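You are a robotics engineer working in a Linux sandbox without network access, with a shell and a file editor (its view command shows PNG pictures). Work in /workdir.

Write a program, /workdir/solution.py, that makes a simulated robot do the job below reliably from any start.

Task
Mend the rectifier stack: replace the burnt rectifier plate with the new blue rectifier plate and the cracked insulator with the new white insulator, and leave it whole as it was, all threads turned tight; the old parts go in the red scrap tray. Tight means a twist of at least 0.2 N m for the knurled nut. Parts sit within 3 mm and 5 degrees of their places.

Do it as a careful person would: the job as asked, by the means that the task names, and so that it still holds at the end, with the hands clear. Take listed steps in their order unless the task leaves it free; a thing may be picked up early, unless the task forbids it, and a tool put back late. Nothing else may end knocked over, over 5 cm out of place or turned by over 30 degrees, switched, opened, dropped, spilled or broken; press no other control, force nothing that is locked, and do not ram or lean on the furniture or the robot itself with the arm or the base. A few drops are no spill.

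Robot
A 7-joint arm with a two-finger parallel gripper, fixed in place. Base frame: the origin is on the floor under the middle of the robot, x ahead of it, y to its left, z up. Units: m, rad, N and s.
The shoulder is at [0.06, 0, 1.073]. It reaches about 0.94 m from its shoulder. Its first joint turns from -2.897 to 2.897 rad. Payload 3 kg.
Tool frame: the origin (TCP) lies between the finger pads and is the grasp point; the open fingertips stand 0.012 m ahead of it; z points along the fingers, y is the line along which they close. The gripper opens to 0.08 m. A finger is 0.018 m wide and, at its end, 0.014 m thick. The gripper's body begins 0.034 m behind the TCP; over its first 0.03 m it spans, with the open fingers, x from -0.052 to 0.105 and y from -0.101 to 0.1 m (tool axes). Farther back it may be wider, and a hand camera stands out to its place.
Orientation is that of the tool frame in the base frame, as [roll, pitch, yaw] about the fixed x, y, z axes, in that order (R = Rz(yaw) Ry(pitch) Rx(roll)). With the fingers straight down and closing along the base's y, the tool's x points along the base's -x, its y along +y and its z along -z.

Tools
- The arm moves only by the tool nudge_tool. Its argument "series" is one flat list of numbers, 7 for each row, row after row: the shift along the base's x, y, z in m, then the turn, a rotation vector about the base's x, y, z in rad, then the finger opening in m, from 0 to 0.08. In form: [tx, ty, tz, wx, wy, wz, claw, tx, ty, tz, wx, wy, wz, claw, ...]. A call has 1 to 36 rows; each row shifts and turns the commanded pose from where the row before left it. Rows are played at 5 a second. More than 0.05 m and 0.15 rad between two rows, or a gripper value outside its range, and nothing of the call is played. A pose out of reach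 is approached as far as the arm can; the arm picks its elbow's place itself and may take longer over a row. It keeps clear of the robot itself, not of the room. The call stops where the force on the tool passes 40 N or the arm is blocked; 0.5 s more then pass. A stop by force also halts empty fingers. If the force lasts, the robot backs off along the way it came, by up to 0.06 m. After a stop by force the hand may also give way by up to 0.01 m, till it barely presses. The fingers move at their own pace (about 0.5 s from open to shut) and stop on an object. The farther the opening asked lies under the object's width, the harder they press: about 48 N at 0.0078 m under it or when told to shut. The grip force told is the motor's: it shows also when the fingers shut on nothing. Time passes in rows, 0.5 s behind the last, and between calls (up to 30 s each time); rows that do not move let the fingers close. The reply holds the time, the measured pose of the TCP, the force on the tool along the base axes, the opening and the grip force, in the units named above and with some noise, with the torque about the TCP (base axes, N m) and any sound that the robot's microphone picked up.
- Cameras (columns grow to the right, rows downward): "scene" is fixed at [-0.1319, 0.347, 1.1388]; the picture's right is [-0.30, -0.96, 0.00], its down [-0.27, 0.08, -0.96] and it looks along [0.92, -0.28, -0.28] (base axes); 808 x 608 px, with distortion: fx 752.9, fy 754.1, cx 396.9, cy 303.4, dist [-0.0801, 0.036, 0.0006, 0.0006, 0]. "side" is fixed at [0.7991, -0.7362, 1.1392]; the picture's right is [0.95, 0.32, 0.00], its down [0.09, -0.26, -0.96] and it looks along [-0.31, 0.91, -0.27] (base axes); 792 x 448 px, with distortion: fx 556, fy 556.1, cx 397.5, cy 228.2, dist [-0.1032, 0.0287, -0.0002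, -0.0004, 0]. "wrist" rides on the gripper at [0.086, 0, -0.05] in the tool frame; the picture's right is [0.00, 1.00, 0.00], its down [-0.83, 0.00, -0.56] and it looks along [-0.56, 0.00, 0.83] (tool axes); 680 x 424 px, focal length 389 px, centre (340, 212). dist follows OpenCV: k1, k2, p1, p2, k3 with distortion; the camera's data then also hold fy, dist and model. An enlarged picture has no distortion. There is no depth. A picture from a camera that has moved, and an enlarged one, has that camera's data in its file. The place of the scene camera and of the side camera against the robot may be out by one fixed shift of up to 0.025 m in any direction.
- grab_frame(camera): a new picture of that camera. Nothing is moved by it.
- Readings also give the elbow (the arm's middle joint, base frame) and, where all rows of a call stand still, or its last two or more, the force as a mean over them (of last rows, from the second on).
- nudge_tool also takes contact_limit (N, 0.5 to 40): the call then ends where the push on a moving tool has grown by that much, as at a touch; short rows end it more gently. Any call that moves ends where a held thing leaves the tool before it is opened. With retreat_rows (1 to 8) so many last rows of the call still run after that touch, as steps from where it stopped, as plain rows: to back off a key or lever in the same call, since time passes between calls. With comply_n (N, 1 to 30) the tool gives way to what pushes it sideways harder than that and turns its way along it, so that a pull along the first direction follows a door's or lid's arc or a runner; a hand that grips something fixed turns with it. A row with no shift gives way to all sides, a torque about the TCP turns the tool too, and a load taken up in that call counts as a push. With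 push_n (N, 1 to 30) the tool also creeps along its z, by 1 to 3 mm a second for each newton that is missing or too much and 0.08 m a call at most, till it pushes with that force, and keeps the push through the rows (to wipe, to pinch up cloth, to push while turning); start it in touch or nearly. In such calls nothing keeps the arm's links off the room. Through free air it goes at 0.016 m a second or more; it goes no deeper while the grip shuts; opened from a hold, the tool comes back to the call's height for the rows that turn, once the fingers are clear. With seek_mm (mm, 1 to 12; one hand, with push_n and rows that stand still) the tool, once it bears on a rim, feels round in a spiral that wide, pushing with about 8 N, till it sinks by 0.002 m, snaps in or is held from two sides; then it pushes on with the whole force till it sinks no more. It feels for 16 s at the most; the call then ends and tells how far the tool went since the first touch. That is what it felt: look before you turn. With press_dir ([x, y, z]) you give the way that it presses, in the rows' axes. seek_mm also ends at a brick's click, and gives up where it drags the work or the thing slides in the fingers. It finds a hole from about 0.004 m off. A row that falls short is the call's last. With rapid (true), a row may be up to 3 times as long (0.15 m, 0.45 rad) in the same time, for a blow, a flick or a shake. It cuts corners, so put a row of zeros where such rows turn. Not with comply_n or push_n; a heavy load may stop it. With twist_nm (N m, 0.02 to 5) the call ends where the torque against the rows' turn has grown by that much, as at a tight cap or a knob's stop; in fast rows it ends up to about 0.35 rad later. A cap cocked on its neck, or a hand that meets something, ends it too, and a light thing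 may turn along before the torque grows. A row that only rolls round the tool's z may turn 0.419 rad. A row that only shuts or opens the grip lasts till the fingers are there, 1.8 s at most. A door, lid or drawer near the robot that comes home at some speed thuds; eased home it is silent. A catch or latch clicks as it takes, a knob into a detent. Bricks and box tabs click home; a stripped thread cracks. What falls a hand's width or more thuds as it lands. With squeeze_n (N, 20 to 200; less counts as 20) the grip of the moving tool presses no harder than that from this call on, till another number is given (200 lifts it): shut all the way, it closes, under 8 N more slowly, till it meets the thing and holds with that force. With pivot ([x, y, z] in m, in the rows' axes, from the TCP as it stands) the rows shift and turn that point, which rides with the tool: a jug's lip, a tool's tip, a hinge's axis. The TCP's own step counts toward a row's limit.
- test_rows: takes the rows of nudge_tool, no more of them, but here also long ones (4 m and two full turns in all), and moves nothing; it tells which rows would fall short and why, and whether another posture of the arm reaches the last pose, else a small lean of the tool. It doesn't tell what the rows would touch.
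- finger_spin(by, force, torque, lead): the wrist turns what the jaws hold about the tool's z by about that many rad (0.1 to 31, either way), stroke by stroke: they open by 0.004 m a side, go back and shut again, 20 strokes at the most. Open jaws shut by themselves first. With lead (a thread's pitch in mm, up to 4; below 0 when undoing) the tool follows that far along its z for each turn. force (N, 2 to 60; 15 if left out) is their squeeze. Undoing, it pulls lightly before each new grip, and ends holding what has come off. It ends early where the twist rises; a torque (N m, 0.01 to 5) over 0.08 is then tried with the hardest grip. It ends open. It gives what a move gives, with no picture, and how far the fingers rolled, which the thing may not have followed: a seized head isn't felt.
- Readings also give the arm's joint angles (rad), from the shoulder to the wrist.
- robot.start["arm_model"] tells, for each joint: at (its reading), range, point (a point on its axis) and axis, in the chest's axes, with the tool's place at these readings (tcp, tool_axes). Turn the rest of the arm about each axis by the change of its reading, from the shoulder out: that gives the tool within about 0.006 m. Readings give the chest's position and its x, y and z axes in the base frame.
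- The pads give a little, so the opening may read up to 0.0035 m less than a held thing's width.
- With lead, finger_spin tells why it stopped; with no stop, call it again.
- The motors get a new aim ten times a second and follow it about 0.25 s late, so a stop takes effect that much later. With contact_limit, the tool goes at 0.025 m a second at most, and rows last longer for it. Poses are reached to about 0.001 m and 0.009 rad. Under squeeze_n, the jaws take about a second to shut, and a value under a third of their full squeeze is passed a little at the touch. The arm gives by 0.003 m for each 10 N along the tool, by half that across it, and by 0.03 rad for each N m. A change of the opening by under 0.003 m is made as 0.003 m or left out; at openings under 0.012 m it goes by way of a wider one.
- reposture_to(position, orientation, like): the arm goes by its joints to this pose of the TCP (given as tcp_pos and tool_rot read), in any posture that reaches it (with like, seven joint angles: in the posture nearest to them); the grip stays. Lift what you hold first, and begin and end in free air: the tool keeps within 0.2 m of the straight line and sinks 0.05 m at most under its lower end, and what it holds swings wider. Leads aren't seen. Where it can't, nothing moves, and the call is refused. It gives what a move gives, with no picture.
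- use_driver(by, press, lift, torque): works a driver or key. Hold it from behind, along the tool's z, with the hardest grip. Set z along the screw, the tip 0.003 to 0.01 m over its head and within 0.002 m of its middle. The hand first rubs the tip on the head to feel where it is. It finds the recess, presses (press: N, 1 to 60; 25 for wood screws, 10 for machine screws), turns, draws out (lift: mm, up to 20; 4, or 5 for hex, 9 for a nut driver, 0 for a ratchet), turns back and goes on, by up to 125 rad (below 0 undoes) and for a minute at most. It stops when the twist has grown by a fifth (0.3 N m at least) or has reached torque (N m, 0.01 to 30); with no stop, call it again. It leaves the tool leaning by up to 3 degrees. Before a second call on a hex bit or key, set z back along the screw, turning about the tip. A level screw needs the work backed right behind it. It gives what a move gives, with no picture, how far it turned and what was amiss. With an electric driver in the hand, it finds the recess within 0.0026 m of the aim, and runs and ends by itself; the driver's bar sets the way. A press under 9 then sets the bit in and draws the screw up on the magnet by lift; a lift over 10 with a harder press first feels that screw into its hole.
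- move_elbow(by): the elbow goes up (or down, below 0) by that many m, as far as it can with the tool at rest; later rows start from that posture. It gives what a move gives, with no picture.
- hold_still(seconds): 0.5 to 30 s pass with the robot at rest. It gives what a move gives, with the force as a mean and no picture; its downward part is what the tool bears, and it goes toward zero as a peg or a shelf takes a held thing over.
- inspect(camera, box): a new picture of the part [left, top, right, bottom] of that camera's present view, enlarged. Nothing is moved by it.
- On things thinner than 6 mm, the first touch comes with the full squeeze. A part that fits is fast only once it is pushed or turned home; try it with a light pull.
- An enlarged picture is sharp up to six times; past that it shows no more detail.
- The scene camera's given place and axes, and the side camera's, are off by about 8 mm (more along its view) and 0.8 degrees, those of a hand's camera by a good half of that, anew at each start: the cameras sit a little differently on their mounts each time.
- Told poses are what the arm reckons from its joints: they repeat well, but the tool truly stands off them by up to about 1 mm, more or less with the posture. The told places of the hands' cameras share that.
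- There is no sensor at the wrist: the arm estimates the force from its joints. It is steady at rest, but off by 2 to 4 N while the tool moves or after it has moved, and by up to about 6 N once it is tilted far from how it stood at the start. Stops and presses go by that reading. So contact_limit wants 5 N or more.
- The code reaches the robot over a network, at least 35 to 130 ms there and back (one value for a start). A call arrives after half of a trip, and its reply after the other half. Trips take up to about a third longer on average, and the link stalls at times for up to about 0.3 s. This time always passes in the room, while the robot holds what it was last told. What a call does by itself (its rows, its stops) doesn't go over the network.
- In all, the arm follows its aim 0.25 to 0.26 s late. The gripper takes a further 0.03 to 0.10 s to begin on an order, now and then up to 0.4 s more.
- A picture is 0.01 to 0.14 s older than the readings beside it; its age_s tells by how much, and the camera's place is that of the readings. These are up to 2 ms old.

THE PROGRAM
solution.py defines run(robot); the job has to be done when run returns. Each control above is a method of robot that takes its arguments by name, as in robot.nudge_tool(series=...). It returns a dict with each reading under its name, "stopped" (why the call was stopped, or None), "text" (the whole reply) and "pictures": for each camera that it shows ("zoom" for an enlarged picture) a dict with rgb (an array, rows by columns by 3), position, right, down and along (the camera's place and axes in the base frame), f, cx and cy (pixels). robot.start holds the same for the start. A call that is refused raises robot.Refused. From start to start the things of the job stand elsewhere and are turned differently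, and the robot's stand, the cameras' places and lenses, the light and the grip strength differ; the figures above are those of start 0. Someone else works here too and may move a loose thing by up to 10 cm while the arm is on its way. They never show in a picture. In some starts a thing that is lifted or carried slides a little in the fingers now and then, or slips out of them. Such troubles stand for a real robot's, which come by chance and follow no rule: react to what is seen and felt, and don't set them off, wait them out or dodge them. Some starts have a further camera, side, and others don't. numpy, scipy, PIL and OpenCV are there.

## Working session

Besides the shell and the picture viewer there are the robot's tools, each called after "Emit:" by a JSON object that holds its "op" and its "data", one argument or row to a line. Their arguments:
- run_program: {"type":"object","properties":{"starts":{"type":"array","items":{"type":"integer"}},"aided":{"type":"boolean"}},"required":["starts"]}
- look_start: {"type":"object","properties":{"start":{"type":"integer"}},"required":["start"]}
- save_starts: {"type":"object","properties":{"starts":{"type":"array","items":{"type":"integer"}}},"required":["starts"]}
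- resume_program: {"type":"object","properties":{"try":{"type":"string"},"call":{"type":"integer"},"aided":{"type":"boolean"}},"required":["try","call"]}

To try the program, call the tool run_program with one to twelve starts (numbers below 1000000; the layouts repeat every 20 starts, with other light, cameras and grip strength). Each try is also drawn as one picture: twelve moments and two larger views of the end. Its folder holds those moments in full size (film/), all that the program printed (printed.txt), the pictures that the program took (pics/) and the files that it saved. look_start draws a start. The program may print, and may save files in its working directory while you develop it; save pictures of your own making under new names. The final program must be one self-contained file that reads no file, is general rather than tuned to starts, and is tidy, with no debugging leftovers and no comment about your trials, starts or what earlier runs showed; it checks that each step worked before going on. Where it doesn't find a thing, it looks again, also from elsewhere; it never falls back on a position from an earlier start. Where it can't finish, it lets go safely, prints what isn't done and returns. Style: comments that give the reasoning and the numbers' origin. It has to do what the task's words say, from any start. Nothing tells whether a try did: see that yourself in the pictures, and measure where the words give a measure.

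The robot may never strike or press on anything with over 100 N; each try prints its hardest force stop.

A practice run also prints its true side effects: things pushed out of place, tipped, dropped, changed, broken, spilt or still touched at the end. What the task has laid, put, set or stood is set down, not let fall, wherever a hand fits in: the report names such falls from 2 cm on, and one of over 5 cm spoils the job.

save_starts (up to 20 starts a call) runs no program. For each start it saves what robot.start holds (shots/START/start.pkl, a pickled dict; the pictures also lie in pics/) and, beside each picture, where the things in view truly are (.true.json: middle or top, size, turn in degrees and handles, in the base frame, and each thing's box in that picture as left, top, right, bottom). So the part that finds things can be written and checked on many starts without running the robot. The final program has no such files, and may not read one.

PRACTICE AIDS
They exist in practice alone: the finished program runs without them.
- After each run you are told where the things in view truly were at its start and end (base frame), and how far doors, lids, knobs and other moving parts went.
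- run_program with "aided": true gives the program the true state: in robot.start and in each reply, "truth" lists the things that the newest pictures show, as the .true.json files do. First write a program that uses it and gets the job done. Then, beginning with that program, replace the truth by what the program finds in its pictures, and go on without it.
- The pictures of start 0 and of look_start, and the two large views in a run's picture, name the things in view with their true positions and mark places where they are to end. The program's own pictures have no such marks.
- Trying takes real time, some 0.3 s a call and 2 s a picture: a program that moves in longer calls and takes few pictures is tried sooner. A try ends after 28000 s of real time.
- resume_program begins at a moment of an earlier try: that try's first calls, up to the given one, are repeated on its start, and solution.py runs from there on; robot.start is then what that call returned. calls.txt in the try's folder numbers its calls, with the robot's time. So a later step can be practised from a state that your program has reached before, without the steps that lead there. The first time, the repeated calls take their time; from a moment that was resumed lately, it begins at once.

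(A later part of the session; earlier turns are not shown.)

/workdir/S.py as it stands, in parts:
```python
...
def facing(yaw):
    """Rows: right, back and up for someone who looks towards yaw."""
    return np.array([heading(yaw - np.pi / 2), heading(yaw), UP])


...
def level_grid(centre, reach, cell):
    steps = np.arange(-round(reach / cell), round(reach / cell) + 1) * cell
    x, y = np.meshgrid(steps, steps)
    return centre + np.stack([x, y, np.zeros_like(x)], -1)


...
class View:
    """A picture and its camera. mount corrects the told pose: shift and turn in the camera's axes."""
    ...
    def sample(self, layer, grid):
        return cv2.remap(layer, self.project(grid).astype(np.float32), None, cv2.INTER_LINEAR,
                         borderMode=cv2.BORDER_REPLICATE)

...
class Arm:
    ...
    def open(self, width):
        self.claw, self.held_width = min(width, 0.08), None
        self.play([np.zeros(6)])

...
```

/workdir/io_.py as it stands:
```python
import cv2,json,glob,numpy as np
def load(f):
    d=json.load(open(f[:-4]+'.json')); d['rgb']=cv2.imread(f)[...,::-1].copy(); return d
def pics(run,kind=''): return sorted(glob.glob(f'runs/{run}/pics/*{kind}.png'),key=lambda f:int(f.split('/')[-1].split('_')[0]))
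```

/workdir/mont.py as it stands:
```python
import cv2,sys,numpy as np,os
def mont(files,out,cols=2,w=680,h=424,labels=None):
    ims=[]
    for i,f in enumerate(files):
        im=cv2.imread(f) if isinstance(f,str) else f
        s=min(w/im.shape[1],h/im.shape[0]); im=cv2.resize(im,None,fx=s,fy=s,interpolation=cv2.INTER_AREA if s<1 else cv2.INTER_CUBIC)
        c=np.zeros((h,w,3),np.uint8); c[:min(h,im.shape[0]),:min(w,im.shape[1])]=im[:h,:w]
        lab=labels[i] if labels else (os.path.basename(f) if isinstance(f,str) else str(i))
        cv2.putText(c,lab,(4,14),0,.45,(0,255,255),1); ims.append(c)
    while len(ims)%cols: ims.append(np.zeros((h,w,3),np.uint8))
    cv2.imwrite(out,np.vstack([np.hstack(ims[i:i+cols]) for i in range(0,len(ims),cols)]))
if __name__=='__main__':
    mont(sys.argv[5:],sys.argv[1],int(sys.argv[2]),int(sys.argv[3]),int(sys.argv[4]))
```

```bash
cd /workdir; sed -n '400,480p;505,523p;553,720p' v/p5.txt | grep -v "inspect\|grab_frame" | sed 's/ t[0-9]*\/[0-9]*//; s/stopped in row/row/; s/\[red terminal lug [^]]*\]//' | cut -c1-190
```

```text
>287 3r d(-0.2 -0.6 -3.4) -> (419.7 -334.5 753.4) F(0 -1 0.3) T0.20 g33.6/0 
>288 1r d(0.0 0.0 0.0) squee=40 -> (419.7 -334.5 753.5) F(0 -1 0.3) T0.22 g20.4/40 
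>289 4r d(0.0 0.0 137.6) -> (419.6 -334.6 891.1) F(-1 -2 -1.3) T0.17 g20.4/39 
>290 5r d(139.9 -129.7 18.0) -> (559.1 -464.0 909.2) F(-0 -0 -1.2) T0.11 g20.4/40 
  # stack plate [0.05 -0.08 95.30] 0.7385
  # stack tip [-0.21 -0.09 124.30] 0.4423
  # in hand red terminal lug [-0.09 2.47 -1.58] tilt -0.9487 0.6013
  # lug yaw in hand 0.9558 0.5380
>293 1r d(-22.3 -0.5 -21.0) w-0.01 -> (537.6 -464.6 888.2) F(-0 -0 0.1) T0.21 g20.4/40 
>294 3r d(-0.6 0.1 -3.0) -> (536.7 -465.4 885.1) F(0 -1 -0.5) T0.23 g20.4/40 
>295 3r d(0.1 0.7 -3.0) -> (536.7 -464.3 882.1) F(1 -1 -0.9) T0.13 g20.4/39 
>296 1r d(0.1 -0.1 -0.9) -> (536.7 -464.1 880.9) F(1 -1 -0.4) T0.24 g20.4/39 
>297 3r d(0.1 -0.3 -4.0) -> (536.4 -464.2 877.1) F(1 -2 -0.4) T0.11 g20.4/40 
>298 3r d(0.4 -0.2 -4.0) -> (537.5 -464.8 873.1) F(0 -1 0.0) T0.16 g20.4/39 
>299 3r d(-0.5 0.3 -4.0) -> (537.3 -464.5 869.6) F(2 -2 -0.7) T0.18 g20.4/40 
>300 1r d(-0.4 0.0 -0.9) -> (537.3 -464.4 869.4) F(3 -2 -0.2) T0.19 g20.4/40 
>301 1r d(-0.4 -0.1 -0.7) -> (537.3 -464.5 869.2) F(3 -2 -0.2) T0.19 g20.4/39 
>302 1r d(-0.4 0.0 -0.5) -> (537.1 -464.6 868.1) F(4 -2 -0.5) T0.20 g20.4/40 
>303 1r d(-0.2 0.1 0.0) -> (537.1 -464.6 868.1) F(4 -2 -0.4) T0.21 g20.4/39 
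>304 1r d(-0.2 0.1 0.0) -> (537.1 -464.6 868.1) F(6 -3 -0.5) T0.19 g20.4/40 
>305 1r d(-0.2 0.1 0.0) -> (537.1 -464.5 868.1) F(6 -3 -0.5) T0.21 g20.4/40 
>306 1r d(-0.2 0.0 0.0) -> (537.1 -464.5 868.0) F(6 -3 -0.4) T0.20 g20.4/40 
>307 1r d(-0.2 0.0 0.0) -> (537.1 -464.5 868.0) F(7 -2 -0.4) T0.20 g20.4/39 
>308 1r d(-0.2 0.0 0.0) -> (537.0 -464.5 868.0) F(7 -2 -0.5) T0.23 g20.4/40 
>309 4r d(0.0 0.0 -4.8) -> (537.2 -465.0 864.7) F(6 -2 0.8) T0.19 g20.4/39 
>310 2r d(0.0 0.0 -1.5) -> (537.2 -465.0 864.3) F(7 -2 3.9) T0.17 g20.4/40 
>311 1r d(0.0 0.0 -1.1) -> (537.2 -464.9 864.3) F(6 -2 6.8) T0.16 g20.4/40 
>312 1r d(0.0 0.0 -1.1) -> (537.2 -464.9 864.3) F(6 -2 8.2) T0.22 g20.4/39 
>313 1r d(0.0 0.0 -1.1) -> (537.3 -464.9 864.2) F(6 -1 9.5) T0.21 g20.4/40 
>314 1r d(0.0 0.0 -1.0) -> (538.2 -464.6 862.8) F(0 -1 -0.2) T0.08 g20.4/39 row 1: TOUCH
>315 4r d(0.0 0.0 -9.6) -> (538.2 -464.7 853.1) F(0 -1 -0.5) T0.18 g20.4/40 
>316 4r d(0.0 0.0 -5.9) -> (538.2 -465.1 848.6) F(-1 0 3.1) T0.06 g20.4/39 
>317 1r d(0.0 0.0 -1.4) -> (538.3 -465.2 848.6) F(-1 1 5.5) T0.07 g20.4/40 
>318 1r d(0.0 0.0 -1.4) -> (538.4 -465.4 848.6) F(-2 1 7.6) T0.06 g20.4/39 
>319 1r d(0.0 0.0 -1.4) -> (538.5 -465.5 848.5) F(-1 0 10.7) T0.04 g20.4/40 
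>320 1r d(0.0 0.0 -1.3) -> (538.5 -465.4 848.4) F(-2 1 12.2) T0.05 g20.4/40 
>321 1r d(0.0 0.0 -1.2) -> (538.6 -465.5 848.3) F(-2 1 14.0) T0.08 g20.4/40 
>322 1r d(0.0 0.0 -1.1) -> (538.6 -465.5 848.3) F(-2 2 16.0) T0.07 g20.4/39 
>323 1r d(0.0 0.0 -1.1) -> (538.6 -465.6 848.3) F(-3 3 17.8) T0.09 g20.4/40 
>324 1r d(0.0 0.0 -1.1) -> (538.6 -465.6 848.3) F(-4 3 19.8) T0.10 g20.4/40 
>325 1r d(0.0 0.0 -1.1) -> (538.7 -465.6 848.3) F(-5 4 21.7) T0.09 g20.4/39 
>326 1r d(0.0 0.0 -1.1) -> (538.7 -465.6 848.3) F(-6 5 23.7) T0.08 g20.4/39 
>327 1r d(0.0 0.0 -1.1) -> (538.9 -465.6 848.2) F(-6 6 25.2) T0.08 g20.4/40 
>328 1r d(0.0 0.0 -1.0) -> (538.9 -465.6 848.1) F(-7 6 27.7) T0.07 g20.4/39 
>329 1r d(0.0 0.0 -0.9) -> (538.9 -465.6 848.1) F(-7 7 29.2) T0.07 g20.4/39 
>330 1r d(0.0 0.0 -0.9) -> (538.9 -465.5 848.0) F(-8 8 31.1) T0.07 g20.4/39 
>331 1r d(0.0 0.0 -0.8) -> (538.9 -465.5 848.0) F(-9 8 32.8) T0.07 g20.4/39 
>332 1r d(0.0 0.0 -0.8) -> (539.0 -465.5 848.0) F(-9 8 32.8) T0.08 g20.4/39 
>333 1r d(0.0 0.0 -0.8) -> (539.0 -465.5 847.9) F(-9 9 34.7) T0.09 g20.4/39 
>334 1r d(0.0 0.0 -0.7) -> (539.0 -465.5 847.9) F(-10 10 36.8) T0.06 g20.4/40 
>335 1r d(0.0 0.0 -0.7) -> (539.0 -465.6 847.9) F(-10 10 36.5) T0.07 g20.4/40 
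>336 1r d(0.0 0.0 -0.7) -> (539.1 -465.5 848.2) F(-5 4 4.0) T0.02 g20.4/39  | row 1: the force on the tool passed its limit at 42 N (the readings are from after the stop)
>337 1r d(0.0 0.0 -1.0) -> (539.1 -465.5 848.2) F(-6 4 5.3) T0.02 g20.4/40 
>338 1r d(0.0 0.0 -1.0) -> (539.1 -465.5 848.2) F(-6 5 7.2) T0.03 g20.4/39 
>339 1r d(0.0 0.0 -1.0) -> (539.1 -465.5 848.1) F(-7 5 9.3) T0.02 g20.4/39 
>340 1r d(0.0 0.0 -0.9) -> (539.1 -465.5 848.1) F(-7 6 11.3) T0.00 g20.4/38 
>341 1r d(0.0 0.0 0.0) -> (539.0 -465.5 848.4) F(-1 0 -0.4) T0.02 g28.4/1 
>342 9r d(0.0 0.0 42.7) -> (539.5 -465.6 884.8) F(0 -1 -1.1) T0.16 g28.4/0 
>343 2r d(0.0 0.0 6.3) -> (539.5 -465.6 891.9) F(0 0 -0.3) T0.29 g28.4/0 
>344 1r d(19.8 1.2 17.2) w0.01 -> (559.2 -465.1 908.5) F(-1 -1 -0.8) T0.18 g28.4/0 
  # stack plate [0.22 0.05 95.30] 0.4099
  # stack tip [-0.03 -0.21 124.30] 0.3712
  # on stud red terminal lug [-0.0786 0.2316 1.0000] 0.5147 [0.1443 -0.8417]
  # lug yaw -4.00 0.6268
Trying the red terminal lug again: its tab does not point the way it did.
>346 1r d(0.0 0.0 0.0) -> (559.2 -465.0 908.9) F(-1 -2 0.2) T0.23 g34.2/0 
>347 1r d(0.1 0.4 0.2) -> (559.7 -464.9 909.3) F(-1 -1 0.1) T0.14 g34.2/0 
  # stack plate [0.28 0.37 95.30] 0.4219
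  # stack tip [-0.35 0.35 124.30] 0.4248
  # on stud red terminal lug [-0.0390 -0.0234 1.0000] 0.5140 [0.1420 -0.8470]
  # lug yaw -4.75 0.6196
  # grip yaw red terminal lug 12.00 0.0000
>349 1r d(-20.8 0.6 -8.2) w-0.08 -> (538.6 -464.0 900.7) F(-1 0 0.2) T0.15 g34.2/0 
>350 12r d(0.2 -0.2 -47.1) -> (538.7 -463.6 853.9) F(0 -1 -0.6) T0.33 g34.2/0 
>351 3r d(0.2 -0.6 -4.3) -> (539.4 -464.4 849.3) F(0 -0 0.0) T0.23 g34.2/0 
>352 1r d(0.0 0.0 0.0) squee=40 -> (539.3 -464.8 849.5) F(-1 -0 0.5) T0.20 g20.4/39 
>353 9r d(0.0 0.0 41.6) -> (538.4 -464.3 891.1) F(0 -2 -2.0) T-0.01 g20.4/40 
>374 3r d(0.0 0.0 -8.1) -> (539.1 -464.8 853.6) F(2 -3 1.3) T0.26 g20.4/39 
>375 1r d(0.0 0.0 -0.9) -> (539.2 -464.7 852.5) F(2 -3 0.7) T0.28 g20.4/40 
>376 4r d(0.0 0.0 -5.8) -> (539.1 -464.8 848.9) F(-0 -0 5.1) T0.15 g20.4/39 
>377 2r d(0.0 0.0 -2.2) -> (539.1 -464.8 848.9) F(-2 1 9.0) T0.15 g20.4/39 
>378 2r d(0.0 0.0 -2.2) -> (539.2 -464.9 849.0) F(-0 0 0.9) T0.13 g20.4/39  | row 2: TOUCH
>379 2r d(0.0 0.0 -2.3) -> (539.1 -464.8 848.9) F(0 -1 5.3) T0.10 g20.4/39 
>380 2r d(0.0 0.0 -2.2) -> (539.1 -464.8 848.9) F(-1 0 9.0) T0.11 g20.4/39 
>381 2r d(0.0 0.0 -2.2) -> (539.1 -464.9 848.9) F(-2 2 12.7) T0.12 g20.4/39 
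>382 2r d(0.0 0.0 -2.2) -> (539.2 -464.9 848.9) F(-4 2 16.7) T0.12 g20.4/39 
>383 2r d(0.0 0.0 -2.2) -> (539.3 -465.1 848.9) F(-5 4 20.0) T0.12 g20.4/38 
>384 2r d(0.0 0.0 -2.2) -> (539.4 -465.2 848.8) F(-5 4 25.2) T0.16 g20.4/40 
>385 2r d(0.0 0.0 -2.1) -> (539.6 -465.3 848.2) F(-4 4 25.5) T0.12 g20.4/40 
>386 2r d(0.0 0.0 -1.5) -> (539.7 -465.3 848.1) F(-5 5 27.7) T0.11 g20.4/39 
>387 1r d(0.0 0.0 -1.4) -> (539.7 -465.3 848.0) F(-7 6 31.7) T0.11 g20.4/39 
>388 1r d(0.0 0.0 -1.3) -> (539.7 -465.3 848.0) F(-7 7 33.5) T0.11 g20.4/39 
>389 1r d(0.0 0.0 -1.3) -> (539.7 -465.3 847.9) F(-8 7 35.4) T0.12 g20.4/40 
>390 1r d(0.0 0.0 -1.2) -> (540.0 -465.4 848.2) F(-2 2 3.1) T0.18 g20.4/40  | row 1: the force on the tool passed its limit at 41 N (the readings are from after the stop)
>391 2r d(0.0 0.0 -1.5) -> (540.0 -465.4 848.2) F(-5 4 8.3) T0.21 g20.4/40 
>392 2r d(0.0 0.0 -1.5) -> (540.1 -465.4 848.2) F(-6 5 10.2) T0.20 g20.4/39 
>413 3r d(0.4 -0.2 -4.0) -> (432.7 -482.0 752.9) F(-1 0 -0.2) T0.19 g42.2/0 
>414 1r d(0.0 0.0 0.0) squee=40 -> (432.8 -482.1 753.1) F(-1 0 0.3) T0.19 g29.0/40 
>415 4r d(0.0 0.0 138.0) -> (432.3 -481.3 890.9) F(-1 0 -0.5) T0.02 g29.0/40 
>416 4r d(126.8 16.9 18.2) -> (559.6 -464.8 909.1) F(-0 -0 -0.7) T0.10 g29.0/39 
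  # stack plate [0.42 -0.04 95.30] 0.4185
  # stack tip [0.13 0.22 124.30] 0.4229
  # in hand white insulator [-0.6737 1.1308 -0.5793] tilt 0.0131 0.6481
>419 1r d(-21.5 -0.1 -22.0) -> (538.7 -464.6 887.2) F(-1 -1 -0.7) T0.18 g29.0/40 
>420 3r d(-0.5 -0.2 -3.0) -> (537.6 -465.8 884.2) F(0 -1 -0.5) T0.22 g29.0/40 
>421 3r d(0.4 0.8 -3.0) -> (537.8 -464.1 880.7) F(-0 0 0.0) T0.07 g29.0/39 
>422 1r d(0.2 -0.6 -0.6) -> (538.4 -464.6 880.5) F(0 0 0.6) T0.03 g29.0/39 
>423 3r d(-0.3 -0.2 -4.0) -> (537.7 -465.1 876.6) F(-0 0 0.8) T0.11 g29.0/39 
>424 3r d(0.3 0.2 -4.0) -> (537.8 -465.1 872.5) F(-1 -1 0.3) T0.30 g29.0/39 
>425 3r d(0.2 0.2 -4.0) -> (538.6 -464.2 868.6) F(1 -0 -0.1) T0.20 g29.0/39 
>426 1r d(-0.4 -0.5 -1.0) -> (537.7 -465.3 867.8) F(0 -1 -0.6) T0.18 g29.0/39 
>427 1r d(0.3 0.4 0.0) -> (537.7 -465.3 867.8) F(0 -1 -0.5) T0.19 g29.0/39 
>428 1r d(0.3 0.4 0.0) -> (538.6 -464.4 867.9) F(-0 -1 -0.7) T0.10 g29.0/40 
>429 1r d(-0.4 -0.4 0.0) -> (537.7 -465.1 867.7) F(-0 -1 0.1) T0.13 g29.0/40 
>430 1r d(0.3 0.2 0.0) -> (538.5 -464.3 868.0) F(-0 -2 0.1) T0.14 g29.0/39 
>431 1r d(-0.3 -0.4 0.0) -> (537.9 -464.9 867.6) F(-0 -2 -0.3) T0.15 g29.0/40 
>432 4r d(0.0 0.0 -5.5) -> (538.2 -464.9 862.2) F(0 -0 0.2) T0.18 g29.0/39 
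>433 1r d(0.0 0.0 -2.1) -> (537.8 -465.0 859.8) F(-0 -1 -0.1) T0.15 g29.0/40 
>434 4r d(0.0 0.0 -5.7) -> (538.2 -465.0 856.8) F(-1 1 4.1) T0.16 g29.0/39 
>435 2r d(0.0 0.0 -2.7) -> (538.5 -465.2 856.8) F(-1 0 0.7) T0.07 g29.0/40  | row 2: TOUCH
>436 2r d(0.0 0.0 -2.7) -> (538.2 -464.8 856.8) F(-1 -0 0.9) T0.06 g29.0/39  | row 2: TOUCH
>437 1r d(0.0 0.0 0.0) -> (538.2 -464.8 856.8) F(-0 -0 0.6) T0.06 g36.0/0 
>438 7r d(0.0 0.0 34.3) -> (538.1 -464.5 890.4) F(-0 0 0.3) T0.14 g36.0/0 
>439 1r d(0.0 0.0 0.7) -> (538.3 -464.8 891.2) F(-0 0 0.0) T0.12 g36.0/0 
>440 1r d(20.9 0.6 17.9) -> (558.6 -465.1 909.3) F(-1 1 -0.8) T0.27 g36.0/0 
  # stack plate [0.22 -0.18 95.30] 0.4351
  # stack tip [0.07 0.03 124.30] 0.5731
  # on stud white insulator [-0.0087 0.1758 -0.5000] 0.7629 [-0.1781 0.2387]
=== call 441 [('knurled nut', 'stack')]
  # grip yaw knurled nut 12.00 0.0000
>442 4r d(-126.4 51.9 -18.2) -> (433.0 -411.9 891.0) F(-1 -1 -0.2) T0.14 g36.0/0 
  # confirm knurled nut [0.4323 -0.4133 0.7548] [0.0930 -0.0744 0.0000] 0.6431 [0.1585 -0.8910]
  # grip yaw knurled nut 12.00 0.0000
>444 1r d(-0.7 -1.4 0.1) w-0.01 -> (431.4 -413.5 891.2) F(-1 -0 0.2) T0.12 g36.0/0 
>445 3r d(0.9 0.2 -90.9) -> (432.6 -413.6 800.2) F(0 1 -0.8) T0.21 g36.0/0 
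  # confirm knurled nut [0.4326 -0.4132 0.7548] [0.2544 0.0564 0.0000] 0.6578 [0.1837 -1.0458]
>447 1r d(-0.0 0.4 -29.9) -> (433.1 -413.5 770.5) F(-1 -0 -0.5) T0.20 g36.0/0 
>448 3r d(-0.4 0.2 -11.2) -> (432.7 -413.4 759.6) F(-1 -1 0.9) T0.19 g36.0/0 
>449 3r d(-0.1 0.1 -4.3) -> (432.6 -413.3 755.4) F(-0 -1 0.2) T0.25 g36.0/0 
>450 1r d(0.0 0.0 0.0) squee=40 -> (432.6 -413.3 755.3) F(-0 -0 0.4) T0.25 g23.2/39 
>451 4r d(0.0 0.0 135.8) -> (431.8 -412.3 890.5) F(0 0 -1.2) T0.20 g23.2/39 
>452 4r d(127.5 -51.8 18.6) -> (560.1 -464.3 908.8) F(-0 -1 -0.8) T0.16 g23.2/39 
  # stack plate [0.26 -0.65 95.30] 0.4591
  # stack tip [0.09 -0.23 124.30] 0.6166
  # in hand knurled nut [-0.6492 -0.1342 -0.1836] tilt 0.0982 0.6498
>455 21r d(-20.4 0.5 -20.0) w2.41 -> (539.2 -465.0 888.1) F(-1 0 -0.3) T0.24 g23.2/40 
>456 3r d(0.4 1.0 -3.0) -> (539.0 -464.5 884.6) F(-0 -1 -0.4) T0.20 g23.2/39 
>457 2r d(0.6 0.6 -2.8) -> (540.2 -463.4 882.4) F(-0 -0 -0.2) T0.21 g23.2/39 
>458 1r d(-0.4 -0.3 -0.6) -> (540.1 -463.4 881.4) F(0 -0 0.4) T0.12 g23.2/39 
>459 1r d(-0.3 -0.3 0.0) -> (539.4 -464.3 881.1) F(1 0 -0.1) T0.18 g23.2/40 
>460 1r d(0.3 0.4 0.0) -> (539.4 -464.2 881.1) F(0 0 0.0) T0.18 g23.2/40 
>461 1r d(0.3 0.3 0.0) -> (540.2 -463.3 882.3) F(-0 -0 -0.6) T0.20 g23.2/39 
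>462 1r d(-0.4 -0.4 0.0) -> (539.4 -464.4 882.1) F(-0 -0 -0.3) T0.16 g23.2/39 
>463 1r d(0.3 0.5 0.0) -> (539.3 -462.7 881.9) F(-0 -1 -1.0) T0.14 g23.2/40 
>464 1r d(0.3 -0.9 0.0) -> (540.1 -463.4 881.7) F(-1 -1 -1.2) T0.16 g23.2/38 
>465 15r d(0.0 0.0 -14.7) -> (539.5 -465.2 873.2) F(-2 -4 0.0) T0.17 g23.2/39  | row 9: TOUCH
>466 7r d(0.0 0.0 -6.2) -> (539.5 -465.2 873.2) F(-3 -3 0.9) T0.18 g23.2/39  | row 5: TOUCH
  # nut left 6.24
>467 12r d(0.0 0.0 -1.8) w-4.80 -> (539.5 -465.1 872.4) F(-2 -2 0.4) T0.37 g23.2/40 
  # TRUE [ -180.00 0] [knurled nut [0.5400 -0.4650 0.8640] 42.00 0]]
>469 1r d(0.0 0.0 0.0) -> (540.4 -463.7 872.2) F(-0 -0 0.3) T0.15 g34.2/0 
>470 13r d(0.0 0.0 0.0) w4.80 -> (540.0 -464.5 871.4) F(-1 1 -0.8) T0.13 g34.2/0 
>471 1r d(-0.6 0.1 0.9) -> (539.7 -463.9 872.8) F(-0 0 -0.4) T0.11 g34.2/0 
>472 1r d(0.0 0.0 0.0) squee=25 -> (539.3 -464.7 873.0) F(2 -4 -0.2) T0.12 g24.0/23 
>473 12r d(0.0 0.0 -0.8) w-4.80 twist=0.35 -> (539.3 -465.5 872.3) F(0 -4 2.1) T-0.01 g24.0/23 
  # TRUE [ -180.00 0] [knurled nut [0.5400 -0.4650 0.8640] 126.00 0]]
>475 1r d(0.0 0.0 0.0) -> (539.4 -464.0 871.6) F(0 0 0.1) T0.10 g34.0/0 
>476 13r d(0.0 0.0 0.0) w4.81 -> (539.1 -464.2 871.6) F(0 0 -0.3) T0.18 g34.0/0 
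>477 1r d(0.0 0.0 0.0) squee=25 -> (539.2 -464.5 871.7) F(-2 -2 -0.3) T0.24 g24.2/23 
>478 12r d(0.0 0.0 -0.8) w-4.80 twist=0.35 -> (538.5 -465.8 871.0) F(-1 -6 0.1) T0.22 g24.0/22 
  # TRUE [ -180.00 0] [knurled nut [0.5390 -0.4650 0.8630] -148.00 0]]
>480 1r d(0.0 0.0 0.0) -> (538.5 -465.7 870.9) F(-1 -0 -0.5) T0.17 g34.0/0 
>481 13r d(0.0 0.0 0.0) w4.81 -> (539.3 -463.8 870.0) F(-0 0 -0.8) T0.14 g34.0/0 
>482 1r d(0.1 -0.6 0.7) w-0.02 -> (539.9 -464.9 871.2) F(-0 0 -0.7) T0.11 g34.0/0 
>483 1r d(-0.4 0.4 0.0) -> (539.2 -464.1 871.0) F(0 1 -0.2) T0.21 g34.0/0 
>484 1r d(0.0 0.0 0.0) squee=25 -> (538.7 -464.8 871.2) F(-2 -2 -0.8) T0.19 g23.4/23 
>485 12r d(0.0 0.0 -0.8) w-4.80 twist=0.35 -> (538.5 -466.1 870.4) F(0 -5 0.0) T0.10 g23.4/23 
  # TRUE [ -180.00 0] [knurled nut [0.5390 -0.4650 0.8620] -65.00 0]]
>487 1r d(0.0 0.0 0.0) -> (538.5 -466.0 870.3) F(0 0 -0.8) T0.11 g34.4/0 
>488 13r d(0.0 0.0 0.0) w4.82 -> (538.9 -464.0 870.3) F(1 -1 0.2) T0.18 g34.4/0 
>489 1r d(0.0 0.0 0.0) squee=25 -> (538.5 -464.7 870.4) F(-1 -2 1.0) T0.21 g24.0/24 
>490 12r d(0.0 0.0 -0.8) w-4.80 twist=0.35 -> (538.1 -466.3 869.3) F(-1 -5 0.1) T0.15 g24.0/23 
  # TRUE [ 180.00 0] [knurled nut [0.5390 -0.4660 0.8610] 18.00 0]]
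>492 1r d(0.0 0.0 0.0) -> (538.0 -466.3 869.2) F(-1 -1 -0.6) T0.20 g34.0/0 
>493 13r d(0.0 0.0 0.0) w4.81 -> (539.3 -464.6 868.9) F(-0 0 0.6) T0.22 g34.0/0 
>494 1r d(0.0 0.0 0.0) squee=25 -> (538.8 -465.4 868.7) F(1 -4 0.0) T0.25 g24.4/24 
>495 12r d(0.0 0.0 -0.8) w-4.80 twist=0.35 -> (538.9 -465.7 868.0) F(1 -4 2.6) T0.26 g24.4/23 
  # TRUE [ -180.00 0] [knurled nut [0.5390 -0.4660 0.8610] 105.00 0]]
>497 1r d(0.0 0.0 0.0) -> (538.8 -465.7 867.9) F(-0 -0 0.3) T0.27 g34.2/0 
>498 12r d(0.0 0.0 0.0) w4.79 -> (539.0 -464.7 868.0) F(0 0 -0.7) T0.03 g34.2/0 
>499 1r d(0.0 0.0 0.0) squee=25 -> (538.7 -465.1 867.8) F(-2 -2 -0.9) T0.02 g23.6/23 
>500 12r d(0.0 0.0 -0.8) w-4.80 twist=0.35 -> (538.4 -466.2 866.9) F(-0 -5 2.0) T0.22 g23.6/23 
  # TRUE [ -180.00 0] [knurled nut [0.5390 -0.4660 0.8600] -172.00 0]]
>502 1r d(0.0 0.0 0.0) -> (538.4 -466.1 866.8) F(-0 -0 -0.2) T0.17 g34.4/0 
>503 13r d(0.0 0.0 0.0) w4.81 -> (539.3 -463.9 866.3) F(-2 0 -0.2) T0.09 g34.4/0 
>504 1r d(0.1 -0.5 1.4) w-0.02 -> (539.6 -464.3 868.0) F(-0 0 0.0) T0.20 g34.4/0 
>505 1r d(0.0 0.0 0.0) squee=25 -> (539.1 -465.3 868.0) F(-2 -2 -0.2) T0.26 g24.2/22 
>506 35r d(0.0 0.0 -0.8) w-4.80 twist=0.35 -> (540.0 -464.7 867.5) F(3 -2 -0.5) T0.47 g23.8/24 
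  # TRUE [ 180.00 0] [knurled nut [0.5390 -0.4660 0.8590] -59.00 0]]
>508 1r d(0.0 0.0 0.0) -> (539.9 -464.7 867.5) F(0 0 -0.4) T0.20 g34.8/0 
>509 13r d(0.0 0.0 0.0) w4.81 -> (539.4 -464.2 867.5) F(-0 0 -0.5) T0.16 g34.8/0 
>510 1r d(0.0 0.0 0.0) squee=25 -> (538.4 -465.2 867.3) F(-2 -2 -0.9) T0.17 g24.4/22 
>511 35r d(0.0 0.0 -0.8) w-4.80 twist=0.35 -> (539.7 -463.9 867.4) F(-0 0 -0.3) T0.37 g24.0/22  | row 33: the torque grew by the amount asked
  # TRUE [ 180.00 0] [knurled nut [0.5390 -0.4660 0.8590] -60.00 0]]
>513 3r d(0.0 0.0 0.0) -> (539.7 -463.9 867.4) F(-2 1 0.8) T0.29 g23.8/22 
>514 1r d(0.0 0.0 0.0) -> (539.6 -464.0 867.4) F(-1 -0 -0.3) T0.26 g30.8/0 
>515 5r d(0.0 0.0 23.7) -> (539.6 -463.9 891.1) F(0 1 -0.2) T0.23 g30.8/0 
>516 15r d(19.8 -0.5 18.0) w1.80 -> (559.5 -464.6 908.8) F(-0 -0 -0.3) T0.06 g30.8/0 
  # stack plate [0.11 -1.28 95.30] 0.3970
  # stack tip [-0.60 -0.81 124.30] 0.3347
  # on stud knurled nut [0.0043 0.2523 -0.7500] 0.5994 [0.1403 -0.8836]
The stack is mended.
```

```bash
cd /workdir; cat > lg.sh <<'E'
#!/bin/bash
# lg.sh run [from-pattern] [to-pattern]
f=runs/$1/log.txt; [ -f $f ] || f=runs/$1/printed.txt
awk "/${2:-.}/,/${3:-ZZZZ}/" $f | grep -v "inspect$\|grab_frame$" | sed 's/stops so far: [0-9]*, the hardest at [0-9]* N//; s/ r([^)]*)//; s/ w-\?0.00//; s/conta=6 //; s/ t[0-9]*\/[0-9]*//; s/stopped in row/row/; s/d(0.0 0.0 0.0) //' | cut -c1-${W:-170}
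E
chmod +x lg.sh; ./lg.sh 008_start5 "call.*cracked" "call.*red term"; ./lg.sh 008_start5 "call.*burnt" "call.*new blue"; ./lg.sh 008_start1 "call.*cracked" "Trying" | grep "tray\|Trying\|TOUCH"; ls runs/008_start5/pics | tr '\n' ' '
```

```text
=== call 95 [('cracked insulator', 'scrap')]
>96 6r d(-114.5 -50.9 181.4) w0.01 -> (315.6 -464.9 1071.9) F(0 -1 -0.7) T-0.02 g30.4/0 
  # tray [0.1060 0.1720]
  # tray at [0.5242 -0.6114 0.7398] 180.00
  # tray place burnt plate 0.6100 2.52 [[-6.00 -12.00 13.00] -2.36]
  # tray place cracked insulator 0.0000 5.00 [[24.00 -54.00 12.00] -1.57]
  # tray place cracked insulator 0.3050 6.93 [[-6.00 42.00 12.00] -2.62]
  # tray place cracked insulator 0.6100 5.16 [[-6.00 48.00 12.00] -2.62]
>98 8r d(244.6 0.5 -162.8) -> (561.6 -464.2 909.1) F(-0 -1 0.7) T0.09 g30.4/0 
  # stack plate [-1.02 -0.04 95.30] 0.5045
  # stack tip [-0.65 -0.36 124.30] 0.3754
  # on stud cracked insulator [0.0311 0.0929 -0.2500] 0.5488 [-0.0388 0.0400]
  # grip yaw cracked insulator 12.00 0.0000
>100 3r d(-19.4 -0.4 -8.0) -> (540.9 -464.1 901.1) F(0 -1 0.9) T0.06 g42.2/0 
>101 10r d(1.1 -0.4 -39.7) -> (542.1 -464.9 860.6) F(1 -0 -0.7) T0.24 g42.2/0 
>102 3r d(0.1 0.2 -3.2) -> (541.7 -464.3 857.3) F(1 -1 -0.6) T0.19 g42.2/0 
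>103 1r d(0.4 -0.3 0.0) -> (541.8 -464.3 857.5) F(1 -1 -0.4) T0.19 g42.2/0 
>104 1r squee=40 -> (542.0 -465.1 857.9) F(-0 -4 -0.2) T0.12 g28.8/39 
>105 7r d(0.0 0.0 33.2) -> (542.3 -464.0 890.2) F(1 -2 0.7) T0.00 g28.8/39 
>106 1r d(0.0 0.0 0.9) -> (542.4 -464.2 891.3) F(1 -1 0.0) T-0.03 g28.8/39 
  # tray place burnt plate 0.6100 2.52 [[-6.00 -12.00 13.00] -2.36]
  # tray place cracked insulator 0.3050 6.93 [[-6.00 42.00 12.00] -2.62]
>107 22r d(21.4 -142.5 -0.2) w-2.62 -> (564.2 -607.2 891.4) F(-2 -0 -0.5) T-0.04 g28.8/39 
>109 3r d(-0.4 0.5 -98.1) -> (564.7 -606.5 793.4) F(-1 -1 0.3) T0.15 g28.8/39 
>110 6r d(-0.7 -0.2 -29.1) -> (563.7 -607.0 764.7) F(-0 -0 0.0) T0.18 g28.8/39 
>111 8r d(0.0 0.0 -11.4) -> (564.1 -607.2 758.5) F(-1 -0 -0.6) T0.16 g28.8/39 row 8: TOUCH
>112 4r d(0.0 0.0 -5.2) -> (563.6 -606.9 758.6) F(-1 0 0.5) T0.15 g28.8/39 row 4: TOUCH
>113 1r -> (563.6 -607.0 758.6) F(-0 0 0.0) T0.12 g35.8/0 
>114 7r d(0.0 0.0 132.5) -> (563.7 -606.3 890.2) F(-2 -0 -0.4) T0.09 g35.8/0 
  # confirm cracked insulator [0.5657 -0.6051 0.7518] [-0.5018 0.2852 0.0000] 0.6571 [-0.0323 0.0603]
=== call 115 [('red terminal lug', 'park')]
=== call 164 [('burnt plate', 'scrap')]
>165 6r d(-84.5 109.9 182.4) -> (314.4 -464.6 1072.5) F(0 0 -0.5) T0.13 g27.8/0 
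  # tray [0.1040 0.1720]
  # tray at [0.5254 -0.6124 0.7398] 180.00
  # tray place burnt plate 0.0000 7.00 [[-0.00 -18.00 13.00] 1.0472]
  # tray place burnt plate 0.3050 7.00 [[6.00 -18.00 13.00] 1.0472]
  # tray place burnt plate 0.6100 2.72 [[12.00 -24.00 13.00] 1.57]
>167 8r d(245.0 0.2 -163.4) -> (560.3 -464.9 910.2) F(0 0 0.3) T0.11 g27.8/0 
  # stack plate [0.41 0.45 78.30] 0.6109
  # stack tip [0.52 -0.01 124.30] 0.3173
  # on stud burnt plate [-0.0784 -0.0172 0.2500] 0.6165 [-0.0150 0.1890]
  # grip yaw burnt plate 12.00 0.0000
>169 6r d(-15.4 0.9 -9.1) -> (543.4 -463.7 901.2) F(2 -0 0.4) T-0.03 g65.8/0 
>170 19r d(1.2 -0.2 -73.5) -> (545.7 -463.7 827.1) F(1 -0 0.8) T0.20 g65.8/0 
>171 3r d(-0.6 -0.2 -3.4) -> (545.1 -464.4 823.4) F(1 -0 1.0) T0.19 g65.8/0 
>172 1r squee=40 -> (545.1 -464.6 824.0) F(3 -4 0.9) T0.10 g52.8/39 
>173 14r d(0.0 0.0 67.1) -> (544.9 -464.5 833.9) F(2 -2 0.0) T0.13 g52.8/40 row 4: TOUCH
>174 36r d(0.0 0.0 52.8) -> (545.2 -464.6 853.5) F(2 -0 0.4) T-0.07 g52.8/39 row 15: TOUCH
>175 26r d(0.0 0.0 37.6) -> (545.3 -464.6 863.6) F(1 -1 1.7) T0.05 g52.8/39 row 9: TOUCH
>176 19r d(0.0 0.0 27.5) -> (544.8 -463.7 890.2) F(2 -1 0.2) T-0.13 g52.8/39 
>177 1r d(0.0 0.0 0.9) -> (545.1 -463.7 891.2) F(2 -0 0.0) T-0.06 g52.8/40 
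  # tray place burnt plate 0.6100 3.17 [[12.00 -42.00 13.00] 1.57]
>178 14r d(-61.7 -155.6 -0.1) w1.57 -> (483.6 -619.1 890.9) F(-1 0 -2.0) T0.17 g52.8/39 
>180 3r d(-0.2 -0.2 -97.7) -> (483.3 -619.3 793.4) F(0 -0 -1.7) T0.09 g52.8/40 
>181 6r d(0.1 0.0 -29.2) -> (483.4 -620.2 782.6) F(-0 1 -1.5) T0.16 g52.8/39 row 4: TOUCH
>182 13r d(0.0 0.8 -18.4) -> (483.8 -618.5 768.2) F(1 -1 3.1) T0.13 g52.8/39 
>183 3r d(-0.3 -0.6 -4.0) -> (483.7 -618.7 767.6) F(-0 1 -1.1) T0.11 g52.8/39 row 3: TOUCH
>184 3r d(-0.2 -0.4 -3.4) -> (483.4 -617.8 764.8) F(-0 -0 -1.8) T0.10 g52.8/39 
>185 1r d(0.0 -1.2 -0.6) -> (483.6 -619.3 763.5) F(0 -0 -1.5) T0.12 g52.8/39 
>186 7r d(0.0 0.0 -10.3) -> (483.4 -619.2 759.4) F(-0 -0 -0.7) T0.16 g52.8/39 row 6: TOUCH
>187 5r d(0.0 0.0 -6.2) -> (483.6 -619.3 759.4) F(-0 -0 -0.5) T0.17 g52.8/40 row 4: TOUCH
>188 1r -> (483.0 -619.2 759.4) F(1 -1 -0.4) T0.01 g59.6/0 
>189 7r d(0.0 0.0 131.7) -> (483.1 -618.5 890.0) F(0 1 -1.1) T0.16 g59.8/0 
  # confirm burnt plate [0.4813 -0.6253 0.7528] [-2.13 -0.88 0.00] 0.6416 [-0.0135 0.1822]
=== call 190 [('new blue plate', 'stack')]
  # tray [0.1720 0.1060]
  # tray at [0.6116 0.6229 0.7401] 90.00
  # tray place burnt plate 0.6100 1.72 [[12.00 -42.00 13.00] 1.57]
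  # tray place cracked insulator 0.0000 -5.83 [[-24.00 -48.00 12.00] -0.2618]
  # tray place cracked insulator 0.3050 6.56 [[-24.00 12.00 12.00] 1.57]
  # tray place cracked insulator 0.6100 2.47 [[18.00 30.00 12.00] 2.36]
  # tray place burnt plate 0.6100 1.0278 [[12.00 -42.00 13.00] 1.57]
  # tray place cracked insulator 0.3050 6.56 [[-24.00 12.00 12.00] 1.57]
>93 8r d(0.0 0.0 -10.9) -> (585.3 634.8 758.6) F(0 -0 1.2) T-0.03 g28.1/23 row 8: TOUCH
>94 4r d(0.0 0.0 -5.0) -> (585.4 635.0 758.6) F(-0 0 1.2) T-0.07 g28.1/24 row 4: TOUCH
>112 7r d(0.0 0.0 -10.2) -> (535.1 477.7 753.3) F(1 2 0.8) T0.12 g20.5/31 row 7: TOUCH
>113 4r d(0.0 0.0 -4.7) -> (535.0 477.7 753.3) F(1 2 0.9) T0.12 g20.5/31 row 4: TOUCH
>129 7r d(0.0 0.0 -10.4) -> (455.2 457.3 753.7) F(1 0 0.2) T-0.05 g52.8/31 row 7: TOUCH
>130 4r d(0.0 0.0 -5.1) -> (455.2 457.0 753.5) F(2 1 -0.3) T-0.12 g52.8/31 row 4: TOUCH
Trying the copper spacer again: the fingers did not close on it properly.
000_scene.json 000_scene.png 000_side.json 000_side.png 000_wrist.json 000_wrist.png 001_scene.json 001_scene.png 004_wrist.json 004_wrist.png 006_wrist.json 006_wrist.png 009_wrist.json 009_wrist.png 010_zoom.json 010_zoom.png 012_wrist.json 012_wrist.png 013_zoom.json 013_zoom.png 016_wrist.json 016_wrist.png 017_zoom.json 017_zoom.png 019_wrist.json 019_wrist.png 020_zoom.json 020_zoom.png 023_wrist.json 023_wrist.png 025_wrist.json 025_wrist.png 026_zoom.json 026_zoom.png 028_wrist.json 028_wrist.png 029_zoom.json 029_zoom.png 032_zoom.json 032_zoom.png 034_wrist.json 034_wrist.png 037_zoom.json 037_zoom.png 109_wrist.json 109_wrist.png 118_zoom.json 118_zoom.png 120_wrist.json 120_wrist.png 122_zoom.json 122_zoom.png 133_wrist.json 133_wrist.png 141_zoom.json 141_zoom.png 143_zoom.json 143_zoom.png 151_wrist.json 151_wrist.png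 159_zoom.json 159_zoom.png 161_zoom.json 161_zoom.png 170_wrist.json 170_wrist.png 178_zoom.json 178_zoom.png 180_zoom.json 180_zoom.png 188_wrist.json 188_wrist.png 196_zoom.json 196_zoom.png 198_wrist.json 198_wrist.png 200_zoom.json 200_zoom.png 213_wrist.json 213_wrist.png 225_zoom.json 225_zoom.png 227_zoom.json 227_zoom.png 230_zoom.json 230_zoom.png 238_zoom.json 238_zoom.png 239_zoom.json 239_zoom.png 255_zoom.json 255_zoom.png 257_zoom.json 257_zoom.png 260_zoom.json 260_zoom.png 268_zoom.json 268_zoom.png 269_zoom.json 269_zoom.png 287_zoom.json 287_zoom.png 289_zoom.json 289_zoom.png 292_zoom.json 292_zoom.png 299_zoom.json 299_zoom.png 300_zoom.json 300_zoom.png 319_zoom.json 319_zoom.png 321_zoom.json 321_zoom.png 325_zoom.json 325_zoom.png 332_zoom.json 332_zoom.png 333_zoom.json 333_zoom.png 388_zoom.json 388_zoom.png 391_zoom.json 391_zoom.png 399_zoom.json 399_zoom.png 400_zoom.json 400_zoom.png 451_zoom.json 451_zoom.png 453_zoom.json 453_zoom.png 456_zoom.json 456_zoom.png 463_zoom.json 463_zoom.png 464_zoom.json 464_zoom.png 488_zoom.json 488_zoom.png 490_zoom.json 490_zoom.png 493_zoom.json 493_zoom.png 500_zoom.json 500_zoom.png 501_zoom.json 501_zoom.png 516_scene.json 516_scene.png 522_scene.json 522_scene.png 527_scene.json 527_scene.png 534_scene.json 534_scene.png 539_scene.json 539_scene.png 544_scene.json 544_scene.png 549_scene.json 549_scene.png 555_scene.json 555_scene.png 560_scene.json 560_scene.png 565_zoom.json 565_zoom.png 
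```

View /workdir/runs/008_start5/film.png

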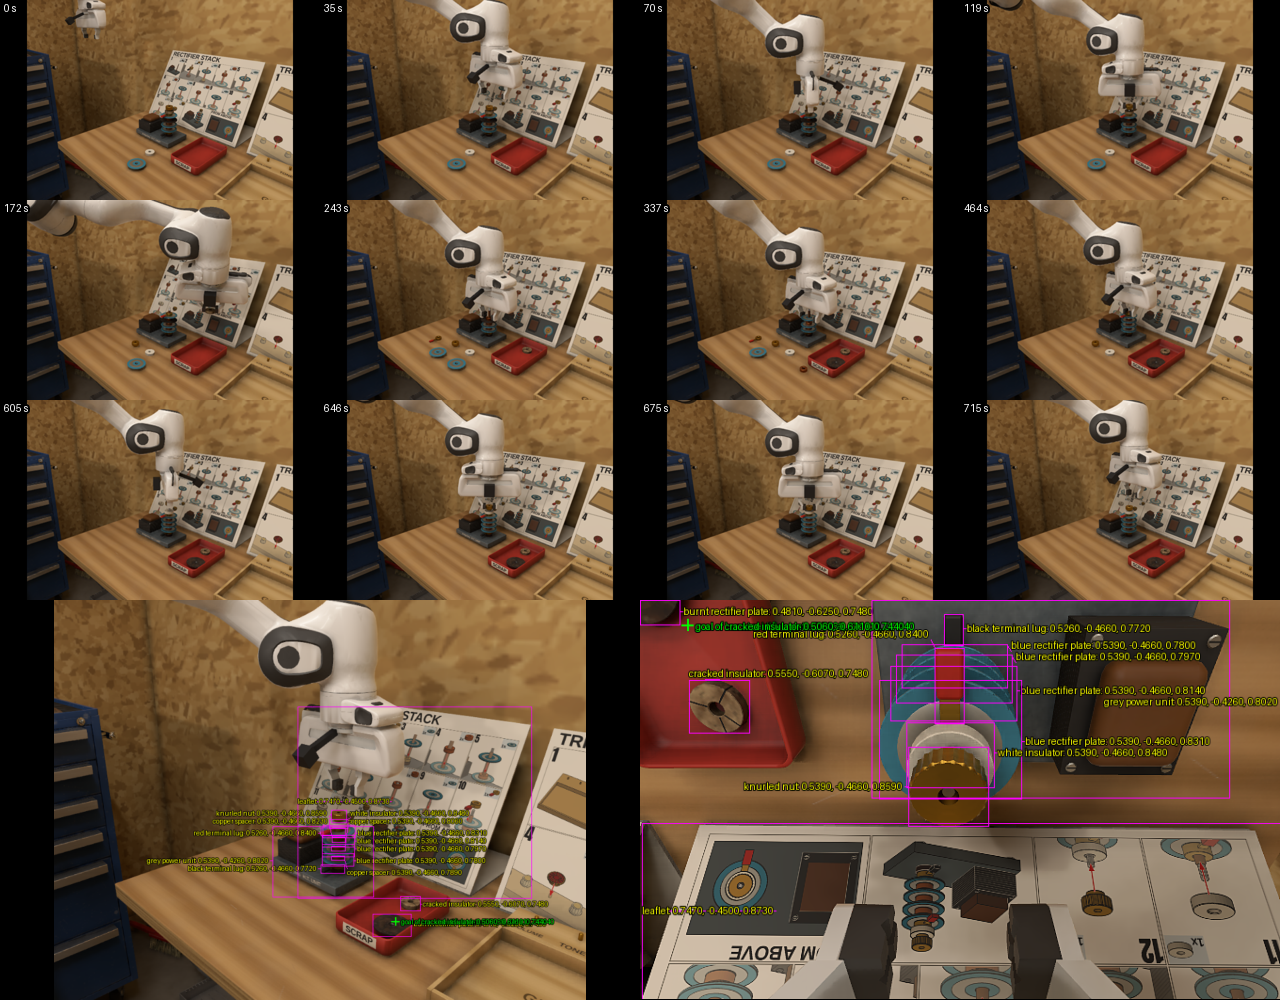

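```bash
cd /workdir; ./lg.sh 008_start1 "call.*copper" "Trying" | tail -6;  grep -h "Trying\|in hand" runs/008_start11/printed.txt; cat > t9.py <<'E'
from S import *
from io_ import *
from mont import mont
import re
def mount(run):
    f=f'runs/{run}/log.txt'
    import os
    t=open(f if os.path.exists(f) else f'runs/{run}/printed.txt').read()
    return np.array(re.findall(r'mount \[([^\]]*)\]',t)[-1].split(),float)*1e-3
def V(run,n): return View(load(glob.glob(f'runs/{run}/pics/{n:03d}_*.png')[0]),mount(run))
if __name__=='__main__':
  run='008_start5'; ims=[]
  c=np.array([.520,-.610,.7398+.028])
  for n in (23,120,19):
    v=V(run,n); g=c+level_grid(np.zeros(3),.11,.0004)@facing(0.0); im=v.sample(v.rgb,g)[...,::-1].copy()
    for a in(-1,1):
        for b in (-1,1): cv2.drawMarker(im,(275+a*125,275+b*200),(0,255,0),0,30,1)
    ims.append(im)
  ims+=[V(run,333).rgb[...,::-1],V(run,213).rgb[...,::-1],V(run,332).rgb[...,::-1]]
  mont(ims,'v/a.png',3,550,550)
E
python t9.py
```

```text
  # grip yaw copper spacer 12.00 0.0000
>136 1r d(-0.7 -24.9 -9.2) -> (464.8 633.2 901.2) F(1 2 -0.3) T-0.04 g33.7/0 
>137 15r d(0.2 -0.2 -56.6) -> (464.7 632.7 843.9) F(1 0 0.1) T-0.07 g33.7/0 
>138 3r d(0.3 0.2 -3.3) -> (464.8 632.6 840.6) F(1 1 1.0) T-0.05 g33.7/0 
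>139 1r squee=40 -> (464.7 632.6 840.7) F(1 1 1.0) T-0.05 g13.9/0 
Trying the copper spacer again: the fingers did not close on it properly.
  # in hand new blue plate [0.2649 0.3761 0.0543] tilt 0.0461 0.7755
  # in hand copper spacer [0.1637 0.7762 -0.8424] tilt 0.0360 0.6232
  # in hand upper blue plate [-0.4820 -0.1788 0.5763] tilt 0.0866 0.7698
  # in hand red terminal lug [0.1009 0.1424 -0.5842] tilt -0.4481 0.5897
  # lug yaw in hand -0.1983 0.5363
  # in hand white insulator [-0.0079 0.0021 -0.3368] tilt -0.0496 0.6525
  # in hand knurled nut [-0.2092 -0.4106 0.0691] tilt -0.2764 0.6624
Trying the knurled nut again: it does not sit in its place.
```

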